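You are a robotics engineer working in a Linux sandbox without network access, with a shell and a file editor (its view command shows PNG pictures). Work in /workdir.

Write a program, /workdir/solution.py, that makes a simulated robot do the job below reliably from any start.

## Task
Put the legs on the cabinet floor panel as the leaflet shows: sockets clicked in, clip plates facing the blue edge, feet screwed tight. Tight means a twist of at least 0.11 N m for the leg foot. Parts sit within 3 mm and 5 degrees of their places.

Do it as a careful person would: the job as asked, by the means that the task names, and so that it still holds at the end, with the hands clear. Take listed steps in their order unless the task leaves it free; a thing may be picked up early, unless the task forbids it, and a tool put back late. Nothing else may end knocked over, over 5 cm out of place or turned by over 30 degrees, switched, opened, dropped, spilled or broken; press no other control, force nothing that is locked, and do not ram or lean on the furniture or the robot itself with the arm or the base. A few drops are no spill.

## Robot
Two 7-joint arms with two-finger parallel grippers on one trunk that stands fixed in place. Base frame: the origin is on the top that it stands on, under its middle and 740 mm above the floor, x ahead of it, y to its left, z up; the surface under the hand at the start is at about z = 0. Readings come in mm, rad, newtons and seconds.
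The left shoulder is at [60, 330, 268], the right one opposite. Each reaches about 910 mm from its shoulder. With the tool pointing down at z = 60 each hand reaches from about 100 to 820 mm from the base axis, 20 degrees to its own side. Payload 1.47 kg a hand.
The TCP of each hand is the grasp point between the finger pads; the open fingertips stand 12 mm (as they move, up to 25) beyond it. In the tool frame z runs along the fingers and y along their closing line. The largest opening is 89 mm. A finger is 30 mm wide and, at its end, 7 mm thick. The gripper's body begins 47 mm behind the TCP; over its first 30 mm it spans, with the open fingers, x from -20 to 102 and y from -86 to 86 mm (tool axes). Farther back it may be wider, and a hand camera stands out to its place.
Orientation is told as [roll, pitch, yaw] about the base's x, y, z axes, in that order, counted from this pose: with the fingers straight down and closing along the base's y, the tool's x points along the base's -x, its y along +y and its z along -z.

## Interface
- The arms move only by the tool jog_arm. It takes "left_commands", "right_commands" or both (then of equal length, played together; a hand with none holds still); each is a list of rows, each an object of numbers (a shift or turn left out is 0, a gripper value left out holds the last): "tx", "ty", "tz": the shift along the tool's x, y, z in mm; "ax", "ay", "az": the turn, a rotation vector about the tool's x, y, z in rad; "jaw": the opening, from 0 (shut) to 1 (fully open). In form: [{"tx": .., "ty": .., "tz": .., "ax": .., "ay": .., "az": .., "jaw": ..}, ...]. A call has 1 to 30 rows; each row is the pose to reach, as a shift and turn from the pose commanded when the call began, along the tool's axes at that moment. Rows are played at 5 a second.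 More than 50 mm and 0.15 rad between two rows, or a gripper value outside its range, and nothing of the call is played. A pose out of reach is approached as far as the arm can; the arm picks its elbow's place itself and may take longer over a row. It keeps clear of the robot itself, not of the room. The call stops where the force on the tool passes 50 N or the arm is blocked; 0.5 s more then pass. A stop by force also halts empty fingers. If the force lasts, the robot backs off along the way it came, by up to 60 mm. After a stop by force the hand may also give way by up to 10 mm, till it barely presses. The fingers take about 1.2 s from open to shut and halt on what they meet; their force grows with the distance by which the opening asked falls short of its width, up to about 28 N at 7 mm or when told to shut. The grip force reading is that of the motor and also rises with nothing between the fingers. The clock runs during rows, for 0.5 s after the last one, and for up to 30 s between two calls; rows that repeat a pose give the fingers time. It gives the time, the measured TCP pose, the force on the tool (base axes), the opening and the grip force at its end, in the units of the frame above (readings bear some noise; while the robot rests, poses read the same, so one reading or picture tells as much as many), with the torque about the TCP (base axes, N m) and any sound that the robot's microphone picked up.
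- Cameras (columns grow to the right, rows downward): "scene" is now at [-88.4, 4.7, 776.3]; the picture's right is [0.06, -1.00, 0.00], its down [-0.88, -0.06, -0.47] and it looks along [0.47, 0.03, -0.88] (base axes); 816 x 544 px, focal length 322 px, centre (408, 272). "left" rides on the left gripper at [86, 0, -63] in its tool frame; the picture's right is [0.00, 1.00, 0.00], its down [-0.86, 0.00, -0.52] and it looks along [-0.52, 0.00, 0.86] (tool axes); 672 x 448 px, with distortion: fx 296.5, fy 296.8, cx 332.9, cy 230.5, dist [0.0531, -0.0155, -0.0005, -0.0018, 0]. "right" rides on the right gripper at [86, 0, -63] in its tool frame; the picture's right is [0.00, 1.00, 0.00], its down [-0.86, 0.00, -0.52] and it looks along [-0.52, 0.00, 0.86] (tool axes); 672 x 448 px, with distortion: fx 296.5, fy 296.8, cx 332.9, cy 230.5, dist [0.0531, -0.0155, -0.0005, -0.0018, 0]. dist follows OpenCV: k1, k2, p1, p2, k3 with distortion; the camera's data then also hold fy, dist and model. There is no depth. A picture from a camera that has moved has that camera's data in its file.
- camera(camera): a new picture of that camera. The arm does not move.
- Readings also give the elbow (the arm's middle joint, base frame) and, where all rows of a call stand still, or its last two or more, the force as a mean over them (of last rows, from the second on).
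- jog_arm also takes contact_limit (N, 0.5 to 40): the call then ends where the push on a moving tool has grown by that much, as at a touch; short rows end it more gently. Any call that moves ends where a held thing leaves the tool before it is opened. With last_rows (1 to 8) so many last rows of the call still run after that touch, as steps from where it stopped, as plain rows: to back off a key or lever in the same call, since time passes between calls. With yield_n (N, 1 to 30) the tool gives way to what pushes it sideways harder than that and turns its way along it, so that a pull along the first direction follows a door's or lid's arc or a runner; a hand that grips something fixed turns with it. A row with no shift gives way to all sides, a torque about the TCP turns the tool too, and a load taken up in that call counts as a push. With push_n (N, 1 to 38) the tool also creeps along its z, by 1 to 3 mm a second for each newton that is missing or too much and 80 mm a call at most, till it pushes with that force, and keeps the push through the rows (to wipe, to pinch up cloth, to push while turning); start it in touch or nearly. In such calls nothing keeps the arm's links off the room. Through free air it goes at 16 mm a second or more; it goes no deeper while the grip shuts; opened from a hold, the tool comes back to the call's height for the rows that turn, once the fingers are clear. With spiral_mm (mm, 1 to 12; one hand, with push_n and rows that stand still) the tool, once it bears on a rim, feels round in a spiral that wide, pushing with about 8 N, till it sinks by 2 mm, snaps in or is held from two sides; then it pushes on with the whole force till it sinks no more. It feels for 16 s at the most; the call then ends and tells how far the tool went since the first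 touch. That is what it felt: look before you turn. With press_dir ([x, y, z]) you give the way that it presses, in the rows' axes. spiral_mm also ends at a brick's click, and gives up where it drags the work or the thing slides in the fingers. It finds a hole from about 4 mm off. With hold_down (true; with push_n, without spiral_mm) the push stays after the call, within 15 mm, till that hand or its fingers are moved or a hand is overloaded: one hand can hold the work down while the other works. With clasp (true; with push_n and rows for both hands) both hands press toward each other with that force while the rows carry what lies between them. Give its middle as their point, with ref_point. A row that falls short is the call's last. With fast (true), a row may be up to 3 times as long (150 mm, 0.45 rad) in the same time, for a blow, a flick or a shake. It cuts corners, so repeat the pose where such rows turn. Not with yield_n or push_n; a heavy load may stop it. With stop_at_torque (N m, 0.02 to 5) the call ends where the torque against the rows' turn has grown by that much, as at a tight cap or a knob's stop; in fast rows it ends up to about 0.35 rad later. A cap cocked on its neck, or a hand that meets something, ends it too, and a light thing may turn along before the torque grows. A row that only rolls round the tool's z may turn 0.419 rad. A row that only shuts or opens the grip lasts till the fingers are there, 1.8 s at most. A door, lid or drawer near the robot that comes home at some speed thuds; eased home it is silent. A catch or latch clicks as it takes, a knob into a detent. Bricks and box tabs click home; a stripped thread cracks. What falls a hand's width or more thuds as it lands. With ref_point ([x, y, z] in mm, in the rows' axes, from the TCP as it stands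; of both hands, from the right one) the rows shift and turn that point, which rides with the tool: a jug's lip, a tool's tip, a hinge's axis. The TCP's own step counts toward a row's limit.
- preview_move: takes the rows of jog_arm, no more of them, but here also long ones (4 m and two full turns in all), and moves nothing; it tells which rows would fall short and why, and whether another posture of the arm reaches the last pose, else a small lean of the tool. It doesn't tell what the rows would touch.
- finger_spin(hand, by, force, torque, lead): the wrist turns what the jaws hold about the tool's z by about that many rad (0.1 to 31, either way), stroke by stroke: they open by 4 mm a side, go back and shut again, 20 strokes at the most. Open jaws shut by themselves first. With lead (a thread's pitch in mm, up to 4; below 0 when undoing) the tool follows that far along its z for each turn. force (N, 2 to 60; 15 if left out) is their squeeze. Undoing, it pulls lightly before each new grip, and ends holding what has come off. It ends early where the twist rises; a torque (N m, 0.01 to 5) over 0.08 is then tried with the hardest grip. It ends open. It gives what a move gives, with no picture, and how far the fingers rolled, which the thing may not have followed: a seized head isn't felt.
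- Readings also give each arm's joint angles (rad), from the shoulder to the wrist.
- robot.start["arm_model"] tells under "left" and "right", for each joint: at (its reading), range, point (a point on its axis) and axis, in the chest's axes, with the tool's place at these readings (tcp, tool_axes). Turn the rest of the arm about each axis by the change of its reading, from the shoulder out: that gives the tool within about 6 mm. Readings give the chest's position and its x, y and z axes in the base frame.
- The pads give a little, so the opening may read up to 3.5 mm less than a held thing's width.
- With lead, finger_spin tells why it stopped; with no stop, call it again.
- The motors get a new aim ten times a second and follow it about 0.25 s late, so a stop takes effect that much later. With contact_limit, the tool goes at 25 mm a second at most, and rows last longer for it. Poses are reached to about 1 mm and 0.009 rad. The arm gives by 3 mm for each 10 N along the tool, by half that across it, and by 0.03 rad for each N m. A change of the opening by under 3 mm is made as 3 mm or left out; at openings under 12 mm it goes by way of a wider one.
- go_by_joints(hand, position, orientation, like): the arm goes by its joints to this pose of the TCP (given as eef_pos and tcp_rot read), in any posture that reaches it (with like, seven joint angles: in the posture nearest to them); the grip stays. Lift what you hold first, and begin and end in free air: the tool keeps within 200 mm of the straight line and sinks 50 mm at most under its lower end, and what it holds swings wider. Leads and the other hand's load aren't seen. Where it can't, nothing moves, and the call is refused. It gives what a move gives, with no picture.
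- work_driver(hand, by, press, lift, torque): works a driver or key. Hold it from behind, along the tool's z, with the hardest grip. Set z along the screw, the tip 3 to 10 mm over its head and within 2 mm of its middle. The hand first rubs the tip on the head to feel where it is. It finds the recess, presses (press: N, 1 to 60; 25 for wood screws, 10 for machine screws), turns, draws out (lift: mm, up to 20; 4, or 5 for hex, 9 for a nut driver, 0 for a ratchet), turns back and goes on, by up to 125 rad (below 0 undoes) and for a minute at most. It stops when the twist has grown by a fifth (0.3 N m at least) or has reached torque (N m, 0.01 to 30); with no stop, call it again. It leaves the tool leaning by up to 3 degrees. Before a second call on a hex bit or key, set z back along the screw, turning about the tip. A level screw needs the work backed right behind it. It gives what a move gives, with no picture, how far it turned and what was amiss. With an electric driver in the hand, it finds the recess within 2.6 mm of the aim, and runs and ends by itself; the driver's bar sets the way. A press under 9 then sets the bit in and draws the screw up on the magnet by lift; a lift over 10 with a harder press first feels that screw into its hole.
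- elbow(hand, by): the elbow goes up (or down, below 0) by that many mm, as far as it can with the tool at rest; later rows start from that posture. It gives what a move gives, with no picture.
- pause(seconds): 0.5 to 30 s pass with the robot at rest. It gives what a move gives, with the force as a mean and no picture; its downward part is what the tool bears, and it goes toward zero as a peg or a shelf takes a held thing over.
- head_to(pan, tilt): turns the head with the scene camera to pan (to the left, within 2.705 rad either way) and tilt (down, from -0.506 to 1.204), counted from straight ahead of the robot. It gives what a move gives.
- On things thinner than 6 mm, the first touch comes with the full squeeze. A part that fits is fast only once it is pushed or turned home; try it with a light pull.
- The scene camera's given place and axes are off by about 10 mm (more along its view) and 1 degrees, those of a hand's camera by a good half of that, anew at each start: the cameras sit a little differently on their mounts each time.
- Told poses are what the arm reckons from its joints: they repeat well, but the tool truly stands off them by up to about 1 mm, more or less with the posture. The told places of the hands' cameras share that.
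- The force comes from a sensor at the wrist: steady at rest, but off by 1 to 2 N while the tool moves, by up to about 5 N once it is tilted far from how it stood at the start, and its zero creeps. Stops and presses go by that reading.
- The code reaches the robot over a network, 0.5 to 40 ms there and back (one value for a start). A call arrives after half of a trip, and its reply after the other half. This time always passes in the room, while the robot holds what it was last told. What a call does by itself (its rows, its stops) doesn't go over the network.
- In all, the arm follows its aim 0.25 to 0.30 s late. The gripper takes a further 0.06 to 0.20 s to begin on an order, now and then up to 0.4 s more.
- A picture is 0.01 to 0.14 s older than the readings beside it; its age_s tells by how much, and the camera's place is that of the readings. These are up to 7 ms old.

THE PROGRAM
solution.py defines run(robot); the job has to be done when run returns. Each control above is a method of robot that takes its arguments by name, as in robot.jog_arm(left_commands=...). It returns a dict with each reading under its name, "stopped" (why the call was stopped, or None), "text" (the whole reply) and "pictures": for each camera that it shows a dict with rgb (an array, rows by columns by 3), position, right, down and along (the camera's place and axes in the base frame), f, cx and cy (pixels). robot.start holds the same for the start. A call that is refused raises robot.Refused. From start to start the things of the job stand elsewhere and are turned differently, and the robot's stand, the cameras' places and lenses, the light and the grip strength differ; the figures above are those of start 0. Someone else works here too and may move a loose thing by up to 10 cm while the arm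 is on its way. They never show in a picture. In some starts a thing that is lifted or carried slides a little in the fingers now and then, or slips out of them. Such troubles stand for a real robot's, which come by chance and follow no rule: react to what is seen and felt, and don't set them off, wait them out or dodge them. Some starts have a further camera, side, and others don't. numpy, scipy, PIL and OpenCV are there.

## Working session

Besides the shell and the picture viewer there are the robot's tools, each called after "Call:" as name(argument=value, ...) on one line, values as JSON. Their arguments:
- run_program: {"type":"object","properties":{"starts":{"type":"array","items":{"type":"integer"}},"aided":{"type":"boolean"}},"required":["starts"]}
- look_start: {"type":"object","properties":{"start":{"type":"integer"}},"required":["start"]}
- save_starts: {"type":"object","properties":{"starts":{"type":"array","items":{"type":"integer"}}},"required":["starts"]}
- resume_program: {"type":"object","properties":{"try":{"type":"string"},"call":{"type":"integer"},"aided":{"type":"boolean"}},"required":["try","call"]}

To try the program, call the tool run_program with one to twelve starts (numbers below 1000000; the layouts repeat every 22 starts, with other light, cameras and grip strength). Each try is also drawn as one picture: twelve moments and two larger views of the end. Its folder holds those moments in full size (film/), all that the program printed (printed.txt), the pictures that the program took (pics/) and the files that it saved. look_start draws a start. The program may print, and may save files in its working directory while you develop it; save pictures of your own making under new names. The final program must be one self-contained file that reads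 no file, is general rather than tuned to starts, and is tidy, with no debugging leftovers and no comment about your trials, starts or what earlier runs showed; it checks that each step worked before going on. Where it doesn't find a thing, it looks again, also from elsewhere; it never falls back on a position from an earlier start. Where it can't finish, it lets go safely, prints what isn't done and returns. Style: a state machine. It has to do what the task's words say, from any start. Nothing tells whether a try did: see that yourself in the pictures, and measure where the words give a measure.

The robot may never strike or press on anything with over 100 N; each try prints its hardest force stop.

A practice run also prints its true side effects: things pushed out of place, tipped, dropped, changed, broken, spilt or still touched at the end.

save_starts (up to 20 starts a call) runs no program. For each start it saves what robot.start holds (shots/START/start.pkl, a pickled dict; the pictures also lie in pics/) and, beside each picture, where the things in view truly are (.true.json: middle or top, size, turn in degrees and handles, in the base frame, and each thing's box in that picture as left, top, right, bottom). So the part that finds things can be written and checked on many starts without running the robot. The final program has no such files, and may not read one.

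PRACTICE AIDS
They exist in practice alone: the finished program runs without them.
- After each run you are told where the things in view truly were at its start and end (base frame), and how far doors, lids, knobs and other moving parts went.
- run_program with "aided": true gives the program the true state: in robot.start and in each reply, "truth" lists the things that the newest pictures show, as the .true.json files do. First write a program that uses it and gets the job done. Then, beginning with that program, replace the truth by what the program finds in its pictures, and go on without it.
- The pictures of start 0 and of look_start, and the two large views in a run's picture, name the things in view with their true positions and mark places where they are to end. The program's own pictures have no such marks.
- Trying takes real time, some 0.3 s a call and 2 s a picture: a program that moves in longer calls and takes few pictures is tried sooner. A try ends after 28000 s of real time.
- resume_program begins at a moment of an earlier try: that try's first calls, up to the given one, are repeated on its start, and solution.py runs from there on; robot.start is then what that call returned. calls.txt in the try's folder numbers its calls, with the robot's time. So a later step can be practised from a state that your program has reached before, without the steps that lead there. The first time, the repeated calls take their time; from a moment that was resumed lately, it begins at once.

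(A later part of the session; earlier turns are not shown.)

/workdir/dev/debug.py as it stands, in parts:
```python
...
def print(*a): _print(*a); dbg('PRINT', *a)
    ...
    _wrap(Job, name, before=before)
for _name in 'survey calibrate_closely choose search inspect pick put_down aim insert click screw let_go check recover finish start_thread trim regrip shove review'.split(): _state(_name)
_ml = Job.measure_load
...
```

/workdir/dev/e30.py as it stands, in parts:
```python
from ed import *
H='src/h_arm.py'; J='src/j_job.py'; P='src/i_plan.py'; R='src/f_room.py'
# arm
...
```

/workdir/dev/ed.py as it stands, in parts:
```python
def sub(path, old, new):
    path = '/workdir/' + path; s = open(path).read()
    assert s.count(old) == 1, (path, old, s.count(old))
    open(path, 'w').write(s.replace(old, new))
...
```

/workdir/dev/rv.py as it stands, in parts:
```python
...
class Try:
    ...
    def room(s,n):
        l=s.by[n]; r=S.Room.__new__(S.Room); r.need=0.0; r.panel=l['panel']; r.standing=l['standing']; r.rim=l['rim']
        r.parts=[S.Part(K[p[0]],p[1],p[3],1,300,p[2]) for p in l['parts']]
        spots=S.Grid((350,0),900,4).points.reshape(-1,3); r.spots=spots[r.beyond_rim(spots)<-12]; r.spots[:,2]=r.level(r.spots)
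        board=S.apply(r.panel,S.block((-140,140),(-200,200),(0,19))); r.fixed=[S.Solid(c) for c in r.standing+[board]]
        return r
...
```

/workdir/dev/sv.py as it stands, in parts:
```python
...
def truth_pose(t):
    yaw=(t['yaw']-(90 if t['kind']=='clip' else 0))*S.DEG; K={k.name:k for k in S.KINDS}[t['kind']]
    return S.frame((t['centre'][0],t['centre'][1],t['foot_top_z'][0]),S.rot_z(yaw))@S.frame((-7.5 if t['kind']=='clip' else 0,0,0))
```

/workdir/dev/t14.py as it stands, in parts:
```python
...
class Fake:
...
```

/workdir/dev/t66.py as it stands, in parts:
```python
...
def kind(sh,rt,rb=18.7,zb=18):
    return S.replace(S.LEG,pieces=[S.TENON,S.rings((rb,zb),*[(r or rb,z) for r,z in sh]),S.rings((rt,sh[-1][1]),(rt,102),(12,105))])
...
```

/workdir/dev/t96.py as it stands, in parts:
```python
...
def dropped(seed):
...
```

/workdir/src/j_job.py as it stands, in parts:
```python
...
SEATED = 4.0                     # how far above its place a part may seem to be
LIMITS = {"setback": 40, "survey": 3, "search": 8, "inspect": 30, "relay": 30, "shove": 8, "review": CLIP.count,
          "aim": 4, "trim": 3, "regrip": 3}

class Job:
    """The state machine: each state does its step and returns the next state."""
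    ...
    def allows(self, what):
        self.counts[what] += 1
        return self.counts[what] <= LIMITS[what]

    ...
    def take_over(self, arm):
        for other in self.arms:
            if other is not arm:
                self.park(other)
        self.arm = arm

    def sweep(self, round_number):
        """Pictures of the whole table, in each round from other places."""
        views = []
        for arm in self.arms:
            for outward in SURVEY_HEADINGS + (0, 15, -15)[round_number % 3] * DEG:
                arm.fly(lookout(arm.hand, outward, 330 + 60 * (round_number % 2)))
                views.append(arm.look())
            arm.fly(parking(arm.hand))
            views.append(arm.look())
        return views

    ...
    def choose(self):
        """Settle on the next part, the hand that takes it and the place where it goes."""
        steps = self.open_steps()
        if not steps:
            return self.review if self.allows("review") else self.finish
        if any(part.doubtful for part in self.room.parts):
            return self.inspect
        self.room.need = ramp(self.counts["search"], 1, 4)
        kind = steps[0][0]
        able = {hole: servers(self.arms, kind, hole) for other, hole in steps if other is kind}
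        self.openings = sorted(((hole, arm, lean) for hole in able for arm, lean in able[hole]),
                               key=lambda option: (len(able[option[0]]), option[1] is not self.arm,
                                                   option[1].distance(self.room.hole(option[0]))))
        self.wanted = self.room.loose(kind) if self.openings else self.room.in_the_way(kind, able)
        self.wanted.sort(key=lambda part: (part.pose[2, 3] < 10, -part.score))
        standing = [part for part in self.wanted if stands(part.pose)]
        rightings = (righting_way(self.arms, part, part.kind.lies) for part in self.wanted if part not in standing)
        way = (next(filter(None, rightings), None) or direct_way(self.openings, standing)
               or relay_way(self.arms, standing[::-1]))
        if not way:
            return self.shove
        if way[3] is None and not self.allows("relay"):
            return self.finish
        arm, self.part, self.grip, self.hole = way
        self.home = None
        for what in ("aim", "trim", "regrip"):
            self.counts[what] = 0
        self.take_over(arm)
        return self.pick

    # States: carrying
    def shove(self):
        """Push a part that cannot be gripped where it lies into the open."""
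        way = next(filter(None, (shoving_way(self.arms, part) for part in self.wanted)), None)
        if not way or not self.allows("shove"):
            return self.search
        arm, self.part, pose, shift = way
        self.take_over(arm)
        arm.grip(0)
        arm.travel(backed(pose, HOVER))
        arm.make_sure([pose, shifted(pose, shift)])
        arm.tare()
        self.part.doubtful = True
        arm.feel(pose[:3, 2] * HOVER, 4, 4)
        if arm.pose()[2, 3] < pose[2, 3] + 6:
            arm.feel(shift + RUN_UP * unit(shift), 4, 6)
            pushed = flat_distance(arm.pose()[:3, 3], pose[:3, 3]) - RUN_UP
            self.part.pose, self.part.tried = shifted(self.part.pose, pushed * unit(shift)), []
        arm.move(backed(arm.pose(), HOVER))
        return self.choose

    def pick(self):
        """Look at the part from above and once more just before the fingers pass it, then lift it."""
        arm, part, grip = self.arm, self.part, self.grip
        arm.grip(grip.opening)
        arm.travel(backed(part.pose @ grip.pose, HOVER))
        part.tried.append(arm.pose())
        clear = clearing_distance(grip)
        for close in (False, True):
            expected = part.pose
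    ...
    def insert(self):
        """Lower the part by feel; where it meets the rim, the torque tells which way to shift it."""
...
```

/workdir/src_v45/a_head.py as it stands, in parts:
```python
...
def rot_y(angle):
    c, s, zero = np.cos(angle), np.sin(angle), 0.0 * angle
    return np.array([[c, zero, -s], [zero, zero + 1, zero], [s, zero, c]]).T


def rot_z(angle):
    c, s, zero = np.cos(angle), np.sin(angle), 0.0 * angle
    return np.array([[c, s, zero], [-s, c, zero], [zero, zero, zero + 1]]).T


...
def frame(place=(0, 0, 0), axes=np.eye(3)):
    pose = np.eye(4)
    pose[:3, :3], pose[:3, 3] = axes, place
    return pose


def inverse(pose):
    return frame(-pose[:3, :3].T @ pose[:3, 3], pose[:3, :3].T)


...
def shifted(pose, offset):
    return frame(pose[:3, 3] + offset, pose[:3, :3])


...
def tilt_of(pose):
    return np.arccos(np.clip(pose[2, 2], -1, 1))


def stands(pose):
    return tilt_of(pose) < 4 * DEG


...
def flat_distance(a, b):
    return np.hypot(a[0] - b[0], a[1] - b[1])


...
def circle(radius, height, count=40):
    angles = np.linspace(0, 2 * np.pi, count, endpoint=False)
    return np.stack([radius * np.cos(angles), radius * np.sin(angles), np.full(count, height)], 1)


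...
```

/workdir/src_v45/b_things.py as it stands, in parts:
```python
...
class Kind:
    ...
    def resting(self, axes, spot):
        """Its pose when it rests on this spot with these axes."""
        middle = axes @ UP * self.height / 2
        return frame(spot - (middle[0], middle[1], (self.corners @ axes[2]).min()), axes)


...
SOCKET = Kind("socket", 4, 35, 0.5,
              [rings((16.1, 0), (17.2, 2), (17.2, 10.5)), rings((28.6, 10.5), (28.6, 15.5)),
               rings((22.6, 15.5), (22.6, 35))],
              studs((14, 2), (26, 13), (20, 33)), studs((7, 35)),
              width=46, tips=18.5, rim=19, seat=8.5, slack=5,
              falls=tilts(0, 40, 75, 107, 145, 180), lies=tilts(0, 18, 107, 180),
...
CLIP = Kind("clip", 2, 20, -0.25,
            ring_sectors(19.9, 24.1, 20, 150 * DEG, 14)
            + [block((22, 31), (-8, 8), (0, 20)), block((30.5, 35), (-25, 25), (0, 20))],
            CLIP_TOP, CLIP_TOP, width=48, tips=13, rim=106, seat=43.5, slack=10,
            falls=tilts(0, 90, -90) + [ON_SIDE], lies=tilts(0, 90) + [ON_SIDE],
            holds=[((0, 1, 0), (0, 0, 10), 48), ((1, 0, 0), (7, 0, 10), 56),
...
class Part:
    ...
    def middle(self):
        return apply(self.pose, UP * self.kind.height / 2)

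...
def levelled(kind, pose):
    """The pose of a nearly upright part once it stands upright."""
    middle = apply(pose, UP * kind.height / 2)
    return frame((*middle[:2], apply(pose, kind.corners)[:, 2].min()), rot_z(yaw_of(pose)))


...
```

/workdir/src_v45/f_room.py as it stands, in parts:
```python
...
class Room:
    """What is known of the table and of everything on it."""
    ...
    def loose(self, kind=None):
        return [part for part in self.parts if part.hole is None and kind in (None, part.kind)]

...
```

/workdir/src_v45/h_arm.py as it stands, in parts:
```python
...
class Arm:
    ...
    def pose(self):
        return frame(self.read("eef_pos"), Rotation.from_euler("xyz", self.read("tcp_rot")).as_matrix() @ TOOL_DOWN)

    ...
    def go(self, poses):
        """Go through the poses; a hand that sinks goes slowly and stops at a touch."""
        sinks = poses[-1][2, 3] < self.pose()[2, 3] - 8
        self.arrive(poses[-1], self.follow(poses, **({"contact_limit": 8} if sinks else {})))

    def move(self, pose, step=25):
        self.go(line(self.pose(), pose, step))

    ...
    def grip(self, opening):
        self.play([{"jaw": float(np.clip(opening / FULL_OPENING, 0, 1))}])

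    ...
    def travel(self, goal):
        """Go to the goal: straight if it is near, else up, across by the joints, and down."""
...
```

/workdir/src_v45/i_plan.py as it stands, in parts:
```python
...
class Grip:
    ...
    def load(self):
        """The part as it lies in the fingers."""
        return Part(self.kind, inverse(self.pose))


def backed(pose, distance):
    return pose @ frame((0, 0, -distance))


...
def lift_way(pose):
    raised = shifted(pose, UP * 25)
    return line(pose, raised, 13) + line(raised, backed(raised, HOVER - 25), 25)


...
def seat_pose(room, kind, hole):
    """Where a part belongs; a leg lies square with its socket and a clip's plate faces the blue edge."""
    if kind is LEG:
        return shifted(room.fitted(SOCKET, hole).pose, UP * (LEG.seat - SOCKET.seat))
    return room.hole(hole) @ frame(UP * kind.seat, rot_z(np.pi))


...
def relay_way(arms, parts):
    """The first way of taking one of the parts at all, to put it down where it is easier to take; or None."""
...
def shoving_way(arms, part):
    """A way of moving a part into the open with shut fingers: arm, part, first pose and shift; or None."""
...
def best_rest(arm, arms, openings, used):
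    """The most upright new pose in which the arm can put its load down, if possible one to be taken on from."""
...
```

```bash
cd /workdir && cat src/f_room.py && cat src/e_find.py
```

```text
# ------------------------------------------------------------------------------------ the room

SHOULDER = {"left": np.array([60.0, 330.0, 268.0]), "right": np.array([60.0, -330.0, 268.0])}
BESIDE_TABLE = 30     # the hand stays this close to the table unless it is above ROOM_HEIGHT
ROOM_HEIGHT = 290
MAST = [rings((54, 0), (54, 85)), block((-160, 72), (-27, 27), (80, 108)),
        np.vstack([circle(20, 108, 8) + (-6, 0, 0), circle(20, 700, 8) + (-185, 0, 0)])]
ARM_FEET = [piece + (*shoulder[:2], 0) for shoulder in SHOULDER.values()
            for piece in (rings((65, 0), (65, 14)), rings((48, 0), (48, 300)), block((-105, 0), (-28, 28), (10, 70)))]


def find_leaflet(views, panel):
    """Pose of the leaflet that stands behind the panel, or None."""
    along, back = np.linspace(-200, 200, 9), np.linspace(-85, 10, 4)
    paper = np.vstack([block((-94,), along, (5,)), block(back, (-206, 206), (0,))])
    wood = np.vstack([block((-102,), along, (0,)), block(back, (-215, 215), (0,))])
    places = block(np.arange(225, 330, 4), np.arange(-110, 111, 4), (0,))
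    best = (0.3, None)
    for yaw in np.arange(-9, 9.1, 1.5) * DEG:
        shares = []
        for points in (paper, wood):
            total, seen = 0, 1e-3
            for view in views:
                pixels = view.project(apply(panel, places[:, None] + points @ rot_z(yaw).T))
                total, seen = total + sample(view.wood, pixels) * view.shows(pixels), seen + view.shows(pixels)
            shares.append((total / seen).mean(1))
        scores = shares[1] - shares[0]
        if scores.max() > best[0]:
            best = (scores.max(), panel @ frame(places[scores.argmax()], rot_z(yaw)))
    return best[1]


def find_table(views, panel):
    """Corners of the rectangle round the panel that holds the most wood and the least else."""
    grid = Grid((0, 0), 1000, 5)
    steps, middle = grid.points[:, 0, 0], len(grid.points) // 2
    points, total, seen = apply(panel, grid.points), 0, 1e-3
    for view in views:
        pixels = view.project(points)
        shown = view.shows(pixels) & (np.linalg.norm(points - view.centre, axis=-1) < 750)
        total, seen = total + (sample(view.wood, pixels) - 0.3) * shown, seen + shown
    merit = np.where(seen > 1, total / seen, -0.05)
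    spans = [slice(middle - 40, middle + 40)] * 2
    for axis in (0, 1) * 3:
        sums = np.moveaxis(merit, axis, 0)[:, spans[1 - axis]].sum(1).cumsum()
        spans[axis] = slice(sums[:middle].argmin() + 1, middle + sums[middle:].argmax() + 1)
    return apply(panel, block(*(steps[span][[0, -1]] for span in spans), (0,)))[:, :2]


class Room:
    """What is known of the table and of everything on it."""

    def __init__(self, panel, leaflet, table):
        self.panel, self.parts = panel, []
        self.need = 0.0    # rises to 1 where no way is found; less room and less likeness are then asked for
        self.rim = ConvexHull(table).equations
        self.standing = MAST + ARM_FEET + [apply(panel, clamp) for clamp in CLAMPS]
        if leaflet is not None:
            self.standing.append(apply(leaflet, LEAFLET))
        board = apply(panel, block(*np.outer(PANEL_HALF, (-1, 1)), (0, PANEL_TOP)))
        self.fixed = [Solid(corners) for corners in self.standing + [board]]
        spots = Grid(table.mean(0), 900, 4).points.reshape(-1, 3)
        self.spots = spots[self.beyond_rim(spots) < -12]
        self.spots[:, 2] = self.level(self.spots)

    def beyond_rim(self, points):
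        return (points[..., :2] @ self.rim[:, :2].T + self.rim[:, 2]).max(-1)

    def beside_table(self, view):
        """Mask of the pixels that look past the table."""
        rows, columns = view.bright.shape
        pixels = np.dstack(np.meshgrid(np.arange(1.5, columns, 4), np.arange(1.5, rows, 4)))
        return cv2.resize((self.beyond_rim(view.on_level(pixels, 0)) > 0).astype(np.uint8), (columns, rows))

    def level(self, points):
        """Height of the surface under the points."""
        return PANEL_TOP * (np.abs(apply(inverse(self.panel), points)[..., :2]) < PANEL_HALF).all(-1)

    def gaps(self, points, skip=(), flying=False):
        """Distances of the points from everything but the arms and the parts to skip.

        A flight does not stop at a touch, so it keeps over the table and above the loose parts, wherever they are.
        """
        floor = (LEG.height - 28 if self.loose(LEG) else FOOT.height + 9) if flying else 0
        overhang = BESIDE_TABLE * (1 if flying else 1 + 3 * self.need)
        beside_table = np.maximum(overhang - self.beyond_rim(points), points[..., 2] - ROOM_HEIGHT)
        return np.min([points[..., 2] - floor, beside_table] + [solid.gaps(points) for solid in self.fixed]
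                      + [part.gaps(points) for part in self.parts if part not in skip], 0)

    def in_sight(self, point, eye):
        """Whether no fixed thing stands between the two."""
        return all(solid.gaps(np.linspace(point, eye, 16)[2:]).min() > 8 for solid in self.fixed)

    def hole(self, index):
        return self.panel @ frame((*HOLES[index], 0))

    def fitted(self, kind, hole):
        return next((part for part in self.parts if part.kind is kind and part.hole == hole), None)

    def stack(self, hole):
        return [part for part in self.parts if part.hole == hole]

    def hidden(self, view, but=None):
        """Mask of the fingers, the fitted parts, the mast and, unless one part is looked at, all fixed things."""
        pieces = list(MAST if but else self.standing)
        for part in (part for part in self.parts if part.hole is not None and part is not but):
            # A clip is hidden only by what stands above it.
            level = CLIP.seat + CLIP.height if but and but.kind is CLIP and but.hole == part.hole else 0
            pieces += [np.maximum(piece, (-np.inf, -np.inf, level)) for piece in part.pieces()
                       if piece[:, 2].max() > level]
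        return view.fingers | view.cover(pieces, 3)

    def loose(self, kind=None):
        return [part for part in self.parts if part.hole is None and kind in (None, part.kind)]

    def in_the_way(self, kind, holes):
        """The loose parts, of this kind or on the panel, that lie close to one of the holes."""
        return [part for part in self.loose() if (part.kind is kind or self.level(part.middle()))
                and any(flat_distance(part.middle(), self.hole(hole)[:3, 3]) < 110 for hole in holes)]

    def explained(self, view, but=None):
        """Like hidden, but with the loose parts that are surely known."""
        known = [piece for part in self.loose() if not part.doubtful for piece in part.pieces()]
        return self.hidden(view, but) | view.cover(known, 4)

    def overlapping(self, part):
        """The loose parts that are listed where this one is."""
        return [old for old in self.loose() if old.gaps(np.r_[part.middle()[:2], old.middle()[2]][None])[0] < 10
                or part.gaps(np.r_[old.middle()[:2], part.middle()[2]][None])[0] < 10]

    def take_in(self, view, hidden):
        """Bring the list of loose parts up to date with a view."""
        sight = 1.7 * view.centre[2]
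        spots = self.spots[np.linalg.norm(self.spots - view.centre, axis=1) < sight]
        found = find_parts(view, spots[view.shows(view.project(spots), view.fingers * 0)], hidden)
        found = [part for part in found if self.beyond_rim(part.middle()) < -10]
        for part in self.loose():
            pixels = view.project(apply(part.pose, part.kind.inner))
            shown = view.shows(pixels, hidden)
            plain = stands(part.pose) and np.linalg.norm(part.middle() - view.centre) < sight and shown.mean() > 0.7
            if plain and sample(view.wood, pixels[shown]).mean() > 0.6:
                self.parts.remove(part)
        for part in found:
            old = next(iter(self.overlapping(part)), None)
            if old is None:
                self.parts.append(part)
            elif stands(old.pose) and not old.doubtful:
                moved = part.score > 0.75 and part.kind is old.kind and flat_distance(old.middle(), part.middle()) > 8
                if moved or part.score / part.seen_from > old.score / old.seen_from:
                    vars(old).update(vars(part), tried=old.tried)

    def take_in_strays(self, views):
        """List, as doubtful, whatever these views show that has not been listed."""
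        known = list(self.parts)
        for view in views:
            self.take_in(view, self.hidden(view))
        for part in self.parts:
            part.doubtful |= part not in known
        looks = [(view, self.explained(view)) for view in views]
        for lump in find_lumps(looks, self.spots[self.beyond_rim(self.spots) < -22]):
            stray = Part(SOCKET, frame(lump), doubtful=True)
            if not any(part.doubtful for part in self.overlapping(stray)):
                self.parts.append(stray)


# ------------------------------------------------------------------------------- finding parts

def outline(view, pieces, pose, hidden):
    """Points on the silhouette of these pieces, with their pixels and outward normals."""
    points, normals, hulls = [], [], []
    for piece in pieces:
        pixels = view.project(apply(pose, piece))
        order = cv2.convexHull(pixels.astype(np.float32), returnPoints=False)[:, 0]
        sides = np.roll(pixels[order], -1, 0) - pixels[order]
        outward = unit(sides[:, ::-1] * (1, -1))
        hulls.append((outward, (outward * pixels[order]).sum(1)))
        lengths = np.r_[0, np.cumsum(np.linalg.norm(sides, axis=1))]
        at = np.interp(np.arange(1, lengths[-1], max(2.5, lengths[-1] / 150)), lengths, np.arange(len(lengths)))
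        side, share = at.astype(int), (at % 1)[:, None]
        points.append(piece[order[side]] * (1 - share) + piece[np.roll(order, -1)[side]] * share)
        normals.append(outward[side])
    points, normals = np.vstack(points), np.vstack(normals)
    pixels = view.project(apply(pose, points))
    free = np.all([((pixels + normals * step) @ outward.T - levels).max(1) > 0
                   for outward, levels in hulls for step in (0.5, 2.5)], 0)
    shown = free & view.shows(pixels, hidden)
    return points[shown], pixels[shown], normals[shown], shown.sum() / max(free.sum(), 1)


def match_outline(view, hidden, kind, pose, reach):
    """Points of the outline, their normals, how far along those an edge was found and how sharp it is."""
    points, pixels, normals, shown = outline(view, kind.pieces, pose, hidden)
    offsets, rise = view.find_edges(view.warm + kind.darkness * view.bright, pixels, normals, reach)
    return points, normals, (pixels * normals).sum(1) + offsets, rise, shown


def fit_part(looks, kind, pose, pivot, spread, reaches=(8, 5, 3, 2.5)):
    """Move a pose till the part's outline lies on edges; the score is high where it does, with no wood inside.

    A look is a view with the mask of what is hidden in it. The pose shifts and turns in the pivot
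    frame; spread tells how far it may be off along each of the six freedoms."""
    spread, values, local = np.array(spread, float), np.zeros(6), inverse(pivot) @ pose

    def moved(v):
        return pivot @ frame(v[:3] * spread[:3], turn(v[3:] * spread[3:])) @ local

    def misses(v):
        at = moved(v)
        return np.concatenate([(view.project(apply(at, points)) * normals).sum(1) - found
                               for (view, _), (points, normals, found, _, _) in zip(looks, matches)])

    for reach in reaches:
        matches = [match_outline(view, hidden, kind, moved(values), reach) for view, hidden in looks]
        rise, shown = np.concatenate([match[3] for match in matches]), np.mean([match[4] for match in matches])
        if len(rise) < 12:
            return Part(kind, pose, 0.0, shown, np.inf)
        strength, miss = ramp(rise, 0.02, max(0.05, 0.6 * np.median(rise))), misses(values)
        slopes = np.stack([(misses(values + 0.01 * step) - miss) / 0.01 for step in np.eye(6)], 1)
        change = np.zeros(6)
        for scale in reach * np.array([1, 0.5, 0.25, 0.2, 0.2]):
            weight = 0.5 * strength / (1 + ((miss + slopes @ change) / scale) ** 2)
            change = -np.linalg.solve((slopes.T * weight) @ slopes + np.eye(6), slopes.T @ (weight * miss) + values)
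        values = values + change
    pose, agreement = moved(values), np.mean(strength * ramp(-np.abs(misses(values)), -1.6, -0.8))
    not_wood = np.mean([mean_at(view, 1 - view.wood, apply(pose, kind.inner), view.fingers) for view, _ in looks])
    return Part(kind, pose, agreement * not_wood * ramp(shown, 0.1, 0.25), shown,
                np.linalg.norm(pose[:3, 3] - looks[0][0].centre) / max(shown, 0.05))


def ranked(parts):
    return sorted(parts, key=lambda part: -part.score)


def mean_at(view, image, points, hidden):
    """The image's mean at these sets of points; it shrinks where few of a set are shown."""
    pixels = view.project(points)
    shown = view.shows(pixels, hidden)
    return (sample(image, pixels) * shown).sum(-1) / np.maximum(shown.sum(-1), 0.35 * shown.shape[-1])


def right_tone(view, kind, marks, hidden):
    return ramp(mean_at(view, view.dark if kind.darkness > 0 else view.light, marks, hidden), 0.4, 0.8)


def likeness(view, kind, places, axes, hidden):
    """How well the colours agree with a part of this kind at each of these places."""
    not_wood = mean_at(view, 1 - view.wood, places[:, None] + kind.inner @ axes.T, hidden)
    return not_wood * right_tone(view, kind, places[:, None] + kind.marks @ axes.T, hidden)


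def propose(view, kind, spots, hidden):
    """Poses, standing on some of these spots, at which the colours agree with the kind."""
    if kind is CLIP:
        spots = spots[mean_at(view, view.light, spots[:, None] + circle(22, 19, 12), hidden) > 0.4]
        spots = spots[mean_at(view, view.light, spots[:, None] + circle(5, 10, 5), hidden) < 0.4]
        yaws = np.arange(0, 360, 10) * DEG
    else:
        spots = spots[mean_at(view, 1 - view.wood, spots[:, None] + kind.inner[::7], hidden) > 0.6]
        yaws = [0.0]
    if not len(spots):
        return []
    scores = np.stack([likeness(view, kind, spots, rot_z(yaw), hidden) for yaw in yaws], 1)
    best, poses = scores.max(1), []
    while best.max() > (0.5 if kind is CLIP else 0.7) and len(poses) < 12:
        index = best.argmax()
        near = np.linalg.norm(spots - spots[index], axis=1) < 18
        poses.append(frame(spots[near & (best > best[index] - 0.02)].mean(0), rot_z(yaws[scores[index].argmax()])))
        best[near] = 0
    return poses


def fit_resting(view, kind, pose, hidden):
    """Fit a part that rests on the table or the panel; a standing leg may lean on something."""
    looks, upright = [(view, hidden)], stands(pose)
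    twist = 0 if upright and kind in (SOCKET, FOOT) else 0.3
    fit = fit_part(looks, kind, pose, frame(apply(pose, UP * kind.height / 2)), (8, 8, 0, 0, 0, twist))
    if kind is LEG and upright and fit.score < 0.6:
        leaning = fit_part(looks, kind, pose, pose, (8, 8, 0, 0.05, 0.05, twist))
        if leaning.score > fit.score + 0.15:
            at_grip = apply(leaning.pose, UP * (LEG.tips + 12))
            return replace(leaning, pose=frame((*at_grip[:2], pose[2, 3]), rot_z(yaw_of(leaning.pose))))
    return fit


def find_parts(view, spots, hidden):
    """The parts that this view shows standing on any of the spots."""
    guesses = [fit_resting(view, kind, pose, hidden) for kind in KINDS for pose in propose(view, kind, spots, hidden)]
    for part in guesses:
        tone = right_tone(view, part.kind, apply(part.pose, part.kind.marks), hidden)
        part.score *= tone * ramp(part.shown, 0.2, 0.45)
    parts, taken = [], np.zeros(hidden.shape, np.uint8)
    for part in ranked(guesses):
        cover = view.cover(part.pieces())
        if part.score > 0.5 and (cover & taken).sum() < 0.5 * cover.sum():
            parts.append(part)
            taken |= cover
    return parts


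def square_yaw(view, pose, hidden):
    """The pose of a socket, turned so that its axes run along the sides of its square hole."""
    patch = block(np.arange(9, 17.1, 0.5), np.linspace(-9, 9, 13), (SOCKET.height,))
    pixels = view.project(np.stack([apply(pose, patch @ rot_z(yaw).T) for yaw in np.arange(360) * DEG]))
    shade = np.log(sample(view.bright, pixels) + 0.05).reshape(360, -1, 13)
    shown = view.shows(pixels, hidden).reshape(360, -1, 13)
    steps = (np.diff(shade, axis=1) * shown[:, 1:] * shown[:, :-1]).mean(2)
    score = (steps ** 2).sum(1).reshape(4, 90).sum(0)
    near = score.argmax() + np.arange(-10, 11)
    weight = np.clip(score[near % 90] - 0.85 * score.max(), 0, None) + 1e-9
    return pose @ frame(axes=rot_z(weight @ near / weight.sum() * DEG))


def find_lumps(looks, spots):
    """Places among the spots on which all the looks that show them agree that something lies."""
    points, votes, seen = spots + UP * 15, 0, 0
    for view, hidden in looks:
        pixels = view.project(points)
        shown = view.shows(pixels, hidden) & (np.linalg.norm(points - view.centre, axis=1) < 1.9 * view.centre[2])
        votes, seen = votes + shown * (1 - sample(view.wood, pixels)), seen + shown
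    filled, lumps = spots[(votes > 0.8 * seen) & (seen > 1)][:3000], []
    while len(filled):
        apart = np.linalg.norm(filled[:, None, :2] - filled[:, :2], axis=-1)
        core = apart[(apart < 25).sum(1).argmax()]
        if (core < 25).sum() < 22:
            break
        lump = filled[core < 25].mean(0)
        for _ in range(3):
            lump = filled[np.linalg.norm(filled - lump, axis=1) < 55].mean(0)
        lumps.append(lump)
        filled = filled[(np.linalg.norm(filled - lump, axis=1) > 55) & (core > 25)]
    return lumps


def fit_fallen(looks, kind, thing, room):
    """Fit a part that lies in any way, somewhere near this thing."""
    def evidence(view, hidden):
        beside = room.beside_table(view)
        pale_backdrop = view.light * (view.cover(room.standing, 6) | beside)
        image = 1 - view.wood - (0.15 if kind is CLIP else 0.6) * pale_backdrop - 0.2 * beside
        return cv2.GaussianBlur(np.where(hidden, 0.7, image), (0, 0), 3)

    images = [(view, evidence(view, hidden)) for view, hidden in looks]
    spots = block(np.arange(-42, 43, 7), np.arange(-42, 43, 7), (0, PANEL_TOP / 2, PANEL_TOP))
    spots += thing.middle() * (1, 1, 0)
    for part in room.parts:
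        spots = spots[(part.hole is None) | (part.gaps(spots + UP * 12) > 10)]

    def guess(axes):
        pose = kind.resting(axes, np.zeros(3))
        points = spots[:, None] + apply(pose, kind.corners[::len(kind.corners) // 40])
        scores = np.mean([sample(image, view.project(points), 0.7).mean(-1) for view, image in images], 0)
        return Part(kind, shifted(pose, spots[scores.argmax()]), scores.max())

    def fit(part, reaches, spin=0):
        pose = part.pose @ frame(axes=rot_z(spin * DEG))
        part = fit_part(looks, kind, pose, frame(part.middle()), (10, 10, 8, 0.2, 0.2, 0.2), reaches)
        return replace(part, score=part.score * (room.beyond_rim(part.middle()) < 8))

    rough = [fit(thing, (8, 5))] if thing.kind is kind else []
    for lie in kind.falls:
        yaws = np.arange(0, 360 if kind is CLIP or abs(lie[2, 2]) < 0.99 else 1, 20) * DEG
        rough += [fit(part, (14, 8, 5)) for part in ranked(guess(rot_z(yaw) @ lie) for yaw in yaws)[:10]]
    return ranked(fit(part, (8, 5, 3, 2.5), spin) for part in ranked(rough)[:4]
                  for spin in ((0, 30, 60) if kind is LEG else (0,)))[0]
```

```bash
cd /workdir && cat > dev/t118.py <<'E'
import json,sys,numpy as np,cv2,glob
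from PIL import Image
run='runs/048_start498/pics/'
P=np.array([39,421,27.])
tiles=[]
for f in sorted(glob.glob(run+'*_left.json')):
    n=int(f.split('/')[-1][:3])
    if n<140 or n>300: continue
    c=json.load(open(f)); 
    R=np.array([c['right'],c['down'],c['along']]); q=R@(P-np.array(c['position']))
    if q[2]<10: continue
    u=c['f']*q[0]/q[2]+c['cx']; v=c['f']*q[1]/q[2]+c['cy']
    if 0<u<672 and 0<v<448:
        im=cv2.imread(f.replace('.json','.png'))
        cv2.circle(im,(int(u),int(v)),28,(0,255,0),1); cv2.putText(im,str(n),(5,20),0,0.7,(0,255,255),2)
        tiles.append(im); print(n,round(u),round(v),np.round(c['position']))
while len(tiles)%2: tiles.append(np.zeros_like(tiles[0]))
cv2.imwrite('view/t118.png',np.vstack([np.hstack(tiles[i:i+2]) for i in range(0,min(len(tiles),6),2)]))
E
python3 dev/t118.py
```

```text
148 288 444 [340. 665. 496.]
156 281 279 [368. 509. 413.]
171 342 198 [  4. 552. 191.]
177 325 192 [ 56. 458. 233.]
182 333 163 [239. 465. 211.]
186 282 307 [436. 652. 142.]
188 273 349 [409. 628.  82.]
197 279 302 [426. 644. 146.]
201 364 281 [302. 169. 152.]
219 362 277 [301. 168. 154.]
224 288 444 [340. 666. 495.]
232 280 279 [369. 508. 413.]
245 278 435 [415. 459. 496.]
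254 280 279 [368. 508. 412.]
275 281 280 [369. 509. 413.]
288 287 410 [302. 619. 496.]
290 275 448 [430. 396. 496.]
296 280 280 [368. 508. 413.]
```

View /workdir/view/t118.png

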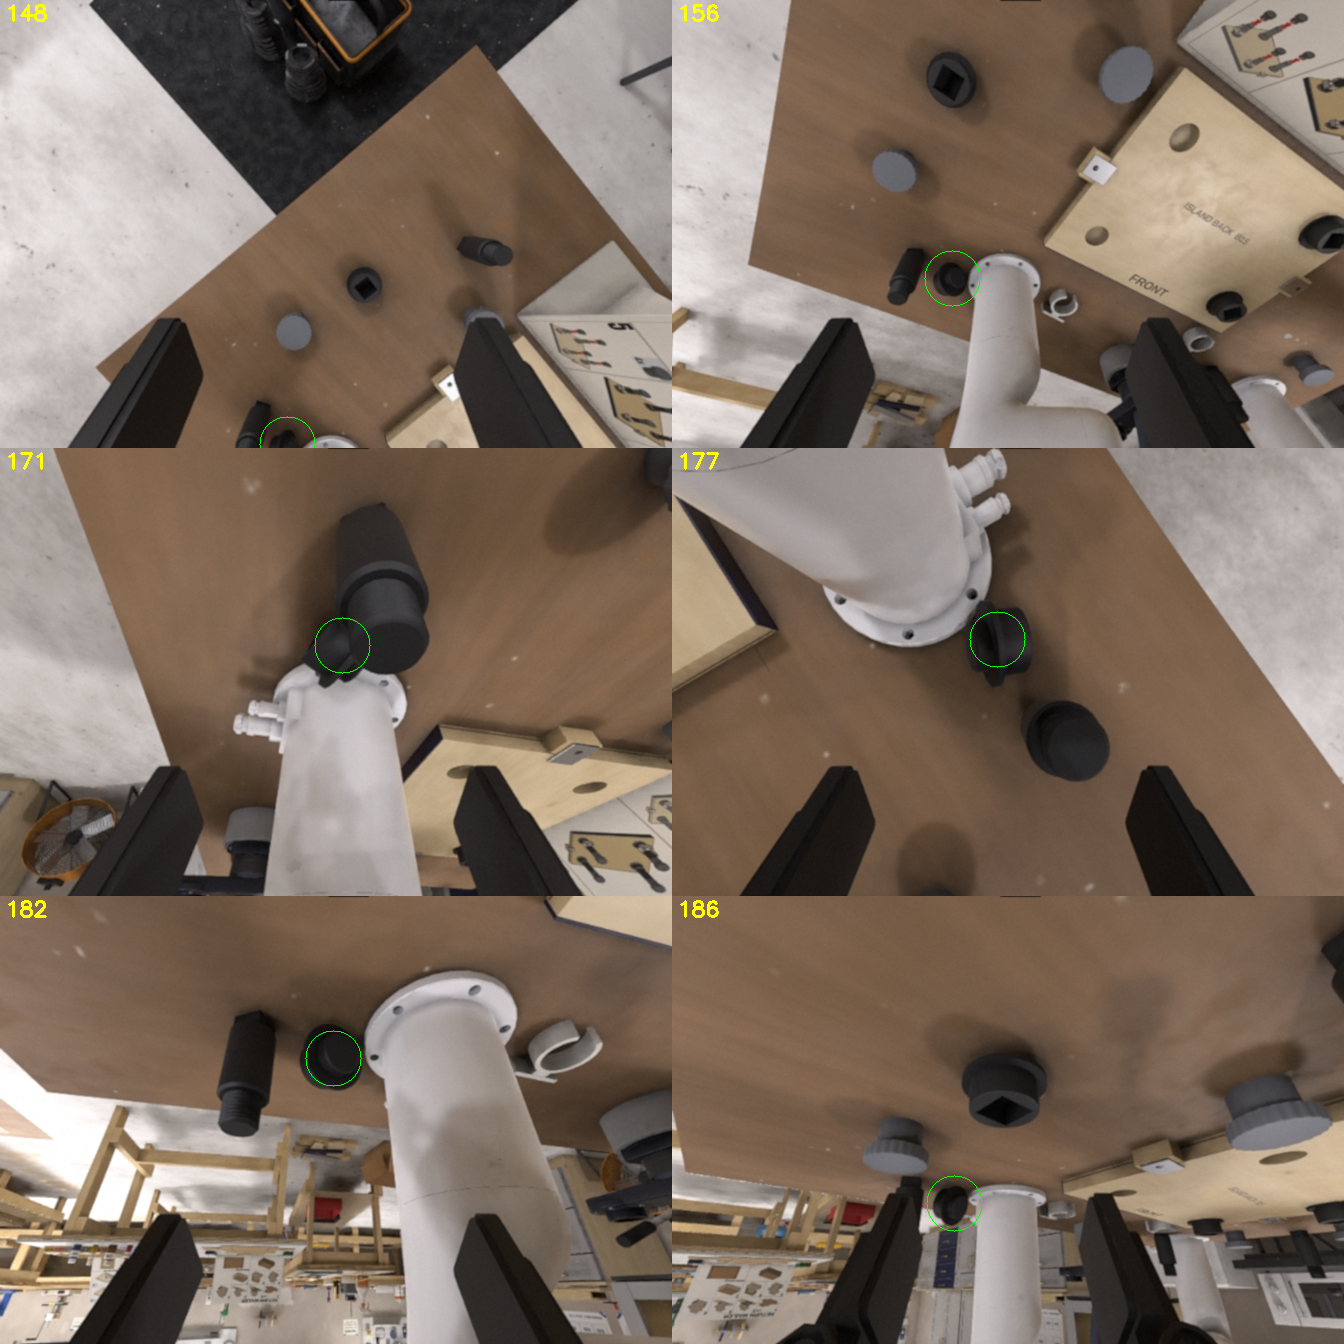

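```bash
cd /workdir && sed -n 1,60p dev/t17.py; echo ------; cat dev/t96.py; echo -----; cat dev/x41.py; cat dev/mk.sh; cat runs/048_start498/pics/177_left.json | head -c 900
```

```text
from t14 import *
def why(arm,pose,opening,skip=(),load=None):
    q=S.posture(arm.hand,pose)
    if q is None: return 'noIK'
    other=S.parked_balls('left' if arm.hand=='right' else 'right')
    A,H=S.arm_balls(arm.hand,q),S.placed(pose,S.hand_balls(opening))
    return f"p{pose[:3,3].round()} q7 {q[6]:.1f} hand {arm.hand_gaps([pose],opening,skip,load)[0]:.0f} arm {(arm.room.gaps(A[9:,:3])-A[9:,3]).min():.0f} other {S.ball_gap(np.vstack([H,A]),other):.0f} self {S.ball_gap(H,A[:10]):.0f}"
old=S.Arm.travel
def travel(self,goal):
    try: old(self,goal)
    except S.Setback:
        start,op=self.pose(),self.opening(); print(' start',why(self,start,op,load=self.load)); print(' goal',why(self,goal,op,load=self.load))
        raise
S.Arm.travel=travel
if __name__=='__main__':
    for k in [int(a) for a in sys.argv[1:]]: sim(k)
------
"""Planner on random drops: t96.py first last"""
from t17 import *
def dropped(seed):
    rng=np.random.default_rng(seed); P,lf,tb,T=W[seed%22]; room=S.Room(P,lf,tb)
    loose=[S.Part(K[t['kind']],truth_pose(t)) for t in T if t['kind']!='leaflet']; rng.shuffle(loose)
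    kind=[S.SOCKET,S.LEG,S.LEG,S.CLIP,S.FOOT][rng.integers(5)]; n=rng.integers(kind.count)
    for k in S.KINDS:
        mine=[p for p in loose if p.kind is k]
        holes=rng.permutation(k.count)
        for i in range(k.count if k is not kind else n):
            room.parts.append(S.Part(k,S.seat_pose(room,k,holes[i]),hole=int(holes[i]),done=True)); loose.remove(mine[i])
        if k is kind: me=mine[n]; loose.remove(me); hole=holes[n]; break
    room.parts+=loose
    while True:
        a=me.pose[:3,3]+(room.hole(hole)[:3,3]-me.pose[:3,3])*rng.uniform(0,1); a[:2]+=rng.normal(0,35,2); a[2]=0
        lie={S.LEG:S.rot_y(np.pi/2)}.get(kind) if kind is S.LEG else [S.rot_y(t*S.DEG) for t in (0,107,107,180)][rng.integers(4)] if kind is S.SOCKET else [S.rot_y(t*S.DEG) for t in (0,75,100,180)][rng.integers(4)] if kind is S.FOOT else kind.lies[rng.integers(3)]
        yaw=rng.uniform(0,6.283); axes=S.rot_z(yaw)@lie; d=S.rot_z(yaw)@(0,1,0)
        def at(c): return S.Part(kind,kind.resting(axes,c*(1,1,0)+S.UP*room.level(c)))
        def free(p):
            pts=S.apply(p.pose,kind.corners)+S.UP*1; pts=np.vstack([pts,(pts+p.middle())/2])
            return min([s.gaps(pts).min() for s in room.fixed]+[q.gaps(pts).min() for q in room.parts]+[p.gaps(np.vstack(q.pieces())).min() for q in room.parts])>0
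        if not free(at(a)) or room.beyond_rim(a)>-20: continue
        lv=room.level(a)
        for s in range(int(rng.exponential(130 if kind is S.LEG else 50)/2)):
            b=a+2*d
            if room.level(b)!=lv:
                if lv==0: break
                b=b+45*d; lv=0
            if not free(at(b)) : break
            a=b
        if room.beyond_rim(a)<-5: break
    room.parts.append(at(a)); return room,room.parts[-1]
def rescue(seed,verbose=False):
    room,part=dropped(seed); rb=Fake(); J=S.Job(rb); J.room=room; J.counts['search']=1; kind=part.kind
    for a in J.arms: a.room=room
    out=[]; t0=time.time(); head=f'{seed} {kind.name} {part.middle().round()} t{S.tilt_of(part.pose)/S.DEG:.0f} ax{S.heading(part.pose[:3,2])/S.DEG:.0f}'; ok=False
    for it in range(30):
        if not room.loose(kind): ok=True; break
        st=J.choose()
        if st.__name__=='shove':
            way=next(filter(None,(S.shoving_way(J.arms,p) for p in J.wanted)),None)
            if way is None or out.count('SH')>7:
                J.counts['search']+=1; out.append('search')
                if J.counts['search']>4: break
                continue
            way[1].pose=S.shifted(way[1].pose,way[3]); out.append('SH'); continue
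        if st.__name__!='pick': out.append(st.__name__); break
        arm,p,g=J.arm,J.part,J.grip; tag=arm.hand[0]
        if J.hole is not None:
            room.parts.remove(p); room.parts.append(S.Part(kind,S.seat_pose(room,kind,J.hole),hole=J.hole,done=True)); out.append('.')
            if p is part: ok=True; break
            continue
        try:
            arm.grip(g.opening); pose=p.pose@g.pose; arm.travel(S.backed(pose,S.HOVER)); arm.move(pose); arm.grip(g.width); room.parts.remove(p); arm.load=S.Part(kind,S.inverse(g.pose)); arm.width=g.width; arm.go(S.lift_way(pose))
            rest=S.best_rest(arm,J.arms,J.openings,[])
            if rest is None: out.append('NOREST'); break
            arm.travel(S.lift_way(rest@g.pose)[-1]); arm.load=None
            if rest[2,2]>.9: rest=S.levelled(kind,rest)
            room.parts.append(S.Part(kind,rest)); tag+=f"~{g.lean/S.DEG:.0f}w{g.width:.0f}t{S.tilt_of(rest)/S.DEG:.0f}"
            if p is part: part=room.parts[-1]
        except S.Setback as e: out.append(tag+str(e)); break
        out.append(tag)
    print('OK  ' if ok else 'FAIL',head,' '.join(out),f'{time.time()-t0:.0f}s',flush=True)
    return J,part
if __name__=='__main__':
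    for s in (range(int(sys.argv[1]),int(sys.argv[2])) if len(sys.argv)==3 else map(int,sys.argv[1:])): rescue(s)
-----

_rng = [None]; _plan = {}; _carries = Counter()
_fly = Arm.fly
def fly(self, pose):
    if self.load and CUR[0] == 'aim':
        if _rng[0] is None:
            _rng[0] = np.random.default_rng(int(abs(self.robot.start['left_eef_pos'][0] * 10) + self.room.panel[0, 3] * 1000))
            for kind in KINDS: _plan[kind] = _rng[0].integers(kind.count)
        kind = self.load.kind
        if _plan[kind] == len([p for p in self.room.parts if p.kind is kind and p.done]):
            _plan[kind] = -1
            a, b = self.read('joint angles'), posture(self.hand, pose)
            mid = tool_pose(self.hand, a + (b - a) * min(1, _rng[0].uniform(0.3, 1.2)))
            _fly(self, mid if posture(self.hand, mid) is not None else pose)
            dbg('PRINT injected drop', kind.name, _r(self.pose()[:3, 3]))
            d = _rng[0].uniform(-8, 8, 3) * (1, 1, 0)
            self.play([dict(row(d * k), jaw=(self.width + 14) / 89) for k in (1, 2, 3)])
            self.play([row((0, 0, 0))] * 3)
            self.grip(0)
    _fly(self, pose)
Arm.fly = fly
#!/bin/sh
cd /workdir; cat src/*.py dev/debug.py dev/$1 > solution.py; python3 -m py_compile solution.py
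{"position": [56.4, 458.3, 233.2], "right": [-0.8403, 0.5421, -0.0012], "down": [0.541, 0.8385, -0.0653], "along": [-0.0344, -0.0555, -0.9979], "f": 296.5, "cx": 332.9, "cy": 230.5, "fy": 296.8, "dist": [0.0531, -0.0155, -0.0005, -0.0018, 0], "model": "radial", "age_s": 0.033}
```

```bash
cd /workdir/dev && cat > t119.py <<'E'
from t17 import *
def scene(yaw,tilt,without=False):
    P,lf,tb,T=W[14]; room=S.Room(P,lf,tb)
    for t in T:
        if t['kind']!='leaflet' and K[t['kind']] is not S.SOCKET: room.parts.append(S.Part(K[t['kind']],truth_pose(t)))
    if not any(S.flat_distance(p.middle(),np.array([39,488,0]))<5 for p in room.parts): room.parts.append(S.Part(S.LEG,S.frame((39,488,0))))
    if without: room.parts=[p for p in room.parts if S.flat_distance(p.middle(),np.array([39,488,0]))>5]
    for h in (0,1,3): room.parts.append(S.Part(S.SOCKET,S.seat_pose(room,S.SOCKET,h),hole=h,done=True))
    part=S.Part(S.SOCKET,S.SOCKET.resting(S.rot_z(yaw*S.DEG)@S.rot_y(tilt*S.DEG),np.array([39,421,0.]))); room.parts.append(part)
    J=S.Job(Fake()); J.room=room
    for a in J.arms: a.room=room
    return J,part
if __name__=='__main__':
  for yaw,tilt in ((155,107),(155,90),(160,75)):
    for without in (False,True):
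        for n in (1,4):
            J,part=scene(yaw,tilt,without); J.counts['search']=n; t0=time.time()
            st=J.choose(); extra=''
            if st.__name__=='shove':
                w=S.shoving_way(J.arms,part); extra=w and (w[0].hand,w[3].round())
            else: extra=(J.arm.hand,round(J.grip.lean/S.DEG),J.grip.width,round(J.grip.room))
            print(yaw,tilt,'without leg' if without else 'with leg','search',n,st.__name__,extra,f'{time.time()-t0:.0f}s',flush=True)
E
timeout 500 python3 t119.py
```

```text
155 107 with leg search 1 shove None 4s
155 107 with leg search 4 shove None 6s
155 107 without leg search 1 pick ('left', 20, 46, 15) 1s
155 107 without leg search 4 pick ('left', 30, 57, 17) 1s
155 90 with leg search 1 shove None 3s
155 90 with leg search 4 shove None 6s
155 90 without leg search 1 pick ('left', 20, 46, 17) 1s
155 90 without leg search 4 pick ('left', 40, 46, 17) 1s
160 75 with leg search 1 shove None 4s
160 75 with leg search 4 shove None 7s
160 75 without leg search 1 shove ('left', array([190.,  -0.,   0.])) 2s
160 75 without leg search 4 pick ('left', 40, 46, 17) 1s
```

```bash
cd /workdir && cp -r src src_v46 && python3 - <<'E'
import sys; sys.path.insert(0,'dev')
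from ed import sub
sub('src/f_room.py','''    def explained(self, view, but=None):''','''    def next_to(self, parts):
        """The other loose parts that stand close to one of these, the closest first."""
        apart = {other: min((flat_distance(other.middle(), part.middle()) for part in parts), default=np.inf)
                 for other in self.loose() if stands(other.pose) and other not in parts}
        return sorted((other for other in apart if apart[other] < 130), key=apart.get)

    def explained(self, view, but=None):''')
sub('src/j_job.py','''LIMITS = {"setback": 40, "survey": 3, "search": 8, "inspect": 30, "relay": 30, "shove": 8, "review": CLIP.count,
          "aim": 4, "trim": 3, "regrip": 3}''','''LIMITS = {"setback": 40, "survey": 3, "search": 8, "inspect": 30, "relay": 30, "shove": 8, "make room": 6,
          "review": CLIP.count, "aim": 4, "trim": 3, "regrip": 3}''')
sub('src/j_job.py','''        if not way:
            return self.shove
        if way[3] is None and not self.allows("relay"):
            return self.finish
        arm, self.part, self.grip, self.hole = way
        self.home = None
        for what in ("aim", "trim", "regrip"):
            self.counts[what] = 0
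        self.take_over(arm)
        return self.pick
''','''        if not way:
            return self.shove
        if way[3] is None and not self.allows("relay"):
            return self.finish
        self.settle_on(*way)
        return self.pick
''')
sub('src/j_job.py','''    def sweep(self, round_number):''','''    def settle_on(self, arm, part, grip, hole):
        self.part, self.grip, self.hole, self.home = part, grip, hole, None
        for what in ("aim", "trim", "regrip"):
            self.counts[what] = 0
        self.take_over(arm)

    def sweep(self, round_number):''')
sub('src/j_job.py','''        if not way or not self.allows("shove"):
            return self.search
''','''        if not way or not self.allows("shove"):
            return self.make_room
''')
sub('src/j_job.py','''    def pick(self):''','''    def make_room(self):
        """Put aside a part that stands next to one that can be neither gripped nor pushed."""
        way = relay_way(self.arms, self.room.next_to(self.wanted))
        if not way or not self.allows("make room"):
            return self.search
        self.openings = []
        self.settle_on(*way)
        return self.pick

    def pick(self):''')
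sub('dev/debug.py',"regrip shove review'","regrip shove review make_room'")
E
awk 'length>120' src/*.py
cd dev && cat > t120.py <<'E'
"""Planner with make_room: t120.py nook | first last"""
from t119 import *
from t96 import dropped
def rescue(J,part,head):
    room=J.room; J.counts['search']=1; kind=part.kind; out=[]; t0=time.time(); ok=False
    for it in range(30):
        if not room.loose(kind): ok=True; break
        st=J.choose()
        if st.__name__=='shove':
            way=next(filter(None,(S.shoving_way(J.arms,p) for p in J.wanted)),None)
            if way is not None and out.count('SH')<8:
                way[1].pose=S.shifted(way[1].pose,way[3]); out.append('SH'); continue
            st=J.make_room()
            if st.__name__=='search':
                J.counts['search']+=1; out.append('search')
                if J.counts['search']>4: break
                continue
            out.append('ROOM:'+J.part.kind.name)
        if st.__name__!='pick': out.append(st.__name__); break
        arm,p,g=J.arm,J.part,J.grip; tag=arm.hand[0]
        if J.hole is not None:
            room.parts.remove(p); room.parts.append(S.Part(kind,S.seat_pose(room,kind,J.hole),hole=J.hole,done=True)); out.append('.')
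            if p is part: ok=True; break
            continue
        try:
            arm.grip(g.opening); pose=p.pose@g.pose; arm.travel(S.backed(pose,S.HOVER)); arm.move(pose); arm.grip(g.width); room.parts.remove(p); arm.load=S.Part(p.kind,S.inverse(g.pose)); arm.width=g.width; arm.go(S.lift_way(pose))
            rest=S.best_rest(arm,J.arms,J.openings,[])
            if rest is None: out.append('NOREST'); break
            arm.travel(S.lift_way(rest@g.pose)[-1]); arm.load=None
            if rest[2,2]>.9: rest=S.levelled(p.kind,rest)
            room.parts.append(S.Part(p.kind,rest)); tag+=f"~{g.lean/S.DEG:.0f}w{g.width:.0f}t{S.tilt_of(rest)/S.DEG:.0f}@{rest[:2,3].round()}"
            if p is part: part=room.parts[-1]
        except S.Setback as e: out.append(tag+str(e)); break
        out.append(tag)
    print('OK  ' if ok else 'FAIL',head,' '.join(out),f'{time.time()-t0:.0f}s',flush=True)
if sys.argv[1]=='nook':
    for yaw,tilt in ((155,107),(155,90),(160,75)): rescue(*scene(yaw,tilt),f'{yaw} {tilt}')
else:
    for s in range(int(sys.argv[1]),int(sys.argv[2])):
        room,part=dropped(s); J=S.Job(Fake()); J.room=room
        for a in J.arms: a.room=room
        rescue(J,part,f'{s} {part.kind.name} {part.middle().round()} t{S.tilt_of(part.pose)/S.DEG:.0f}')
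E
timeout 400 python3 t120.py nook
```

```text
OK   155 107 ROOM:leg l~20w38t0@[311. 120.] l~20w46t107@[ 296. -171.] r~-60w57t0@[ 311. -180.] . 27s
OK   155 90 ROOM:leg l~20w38t0@[311. 120.] l~20w46t0@[311. 420.] . 14s
OK   160 75 ROOM:leg l~20w38t0@[311. 120.] SH l~0w57t0@[311. 420.] . 16s
```

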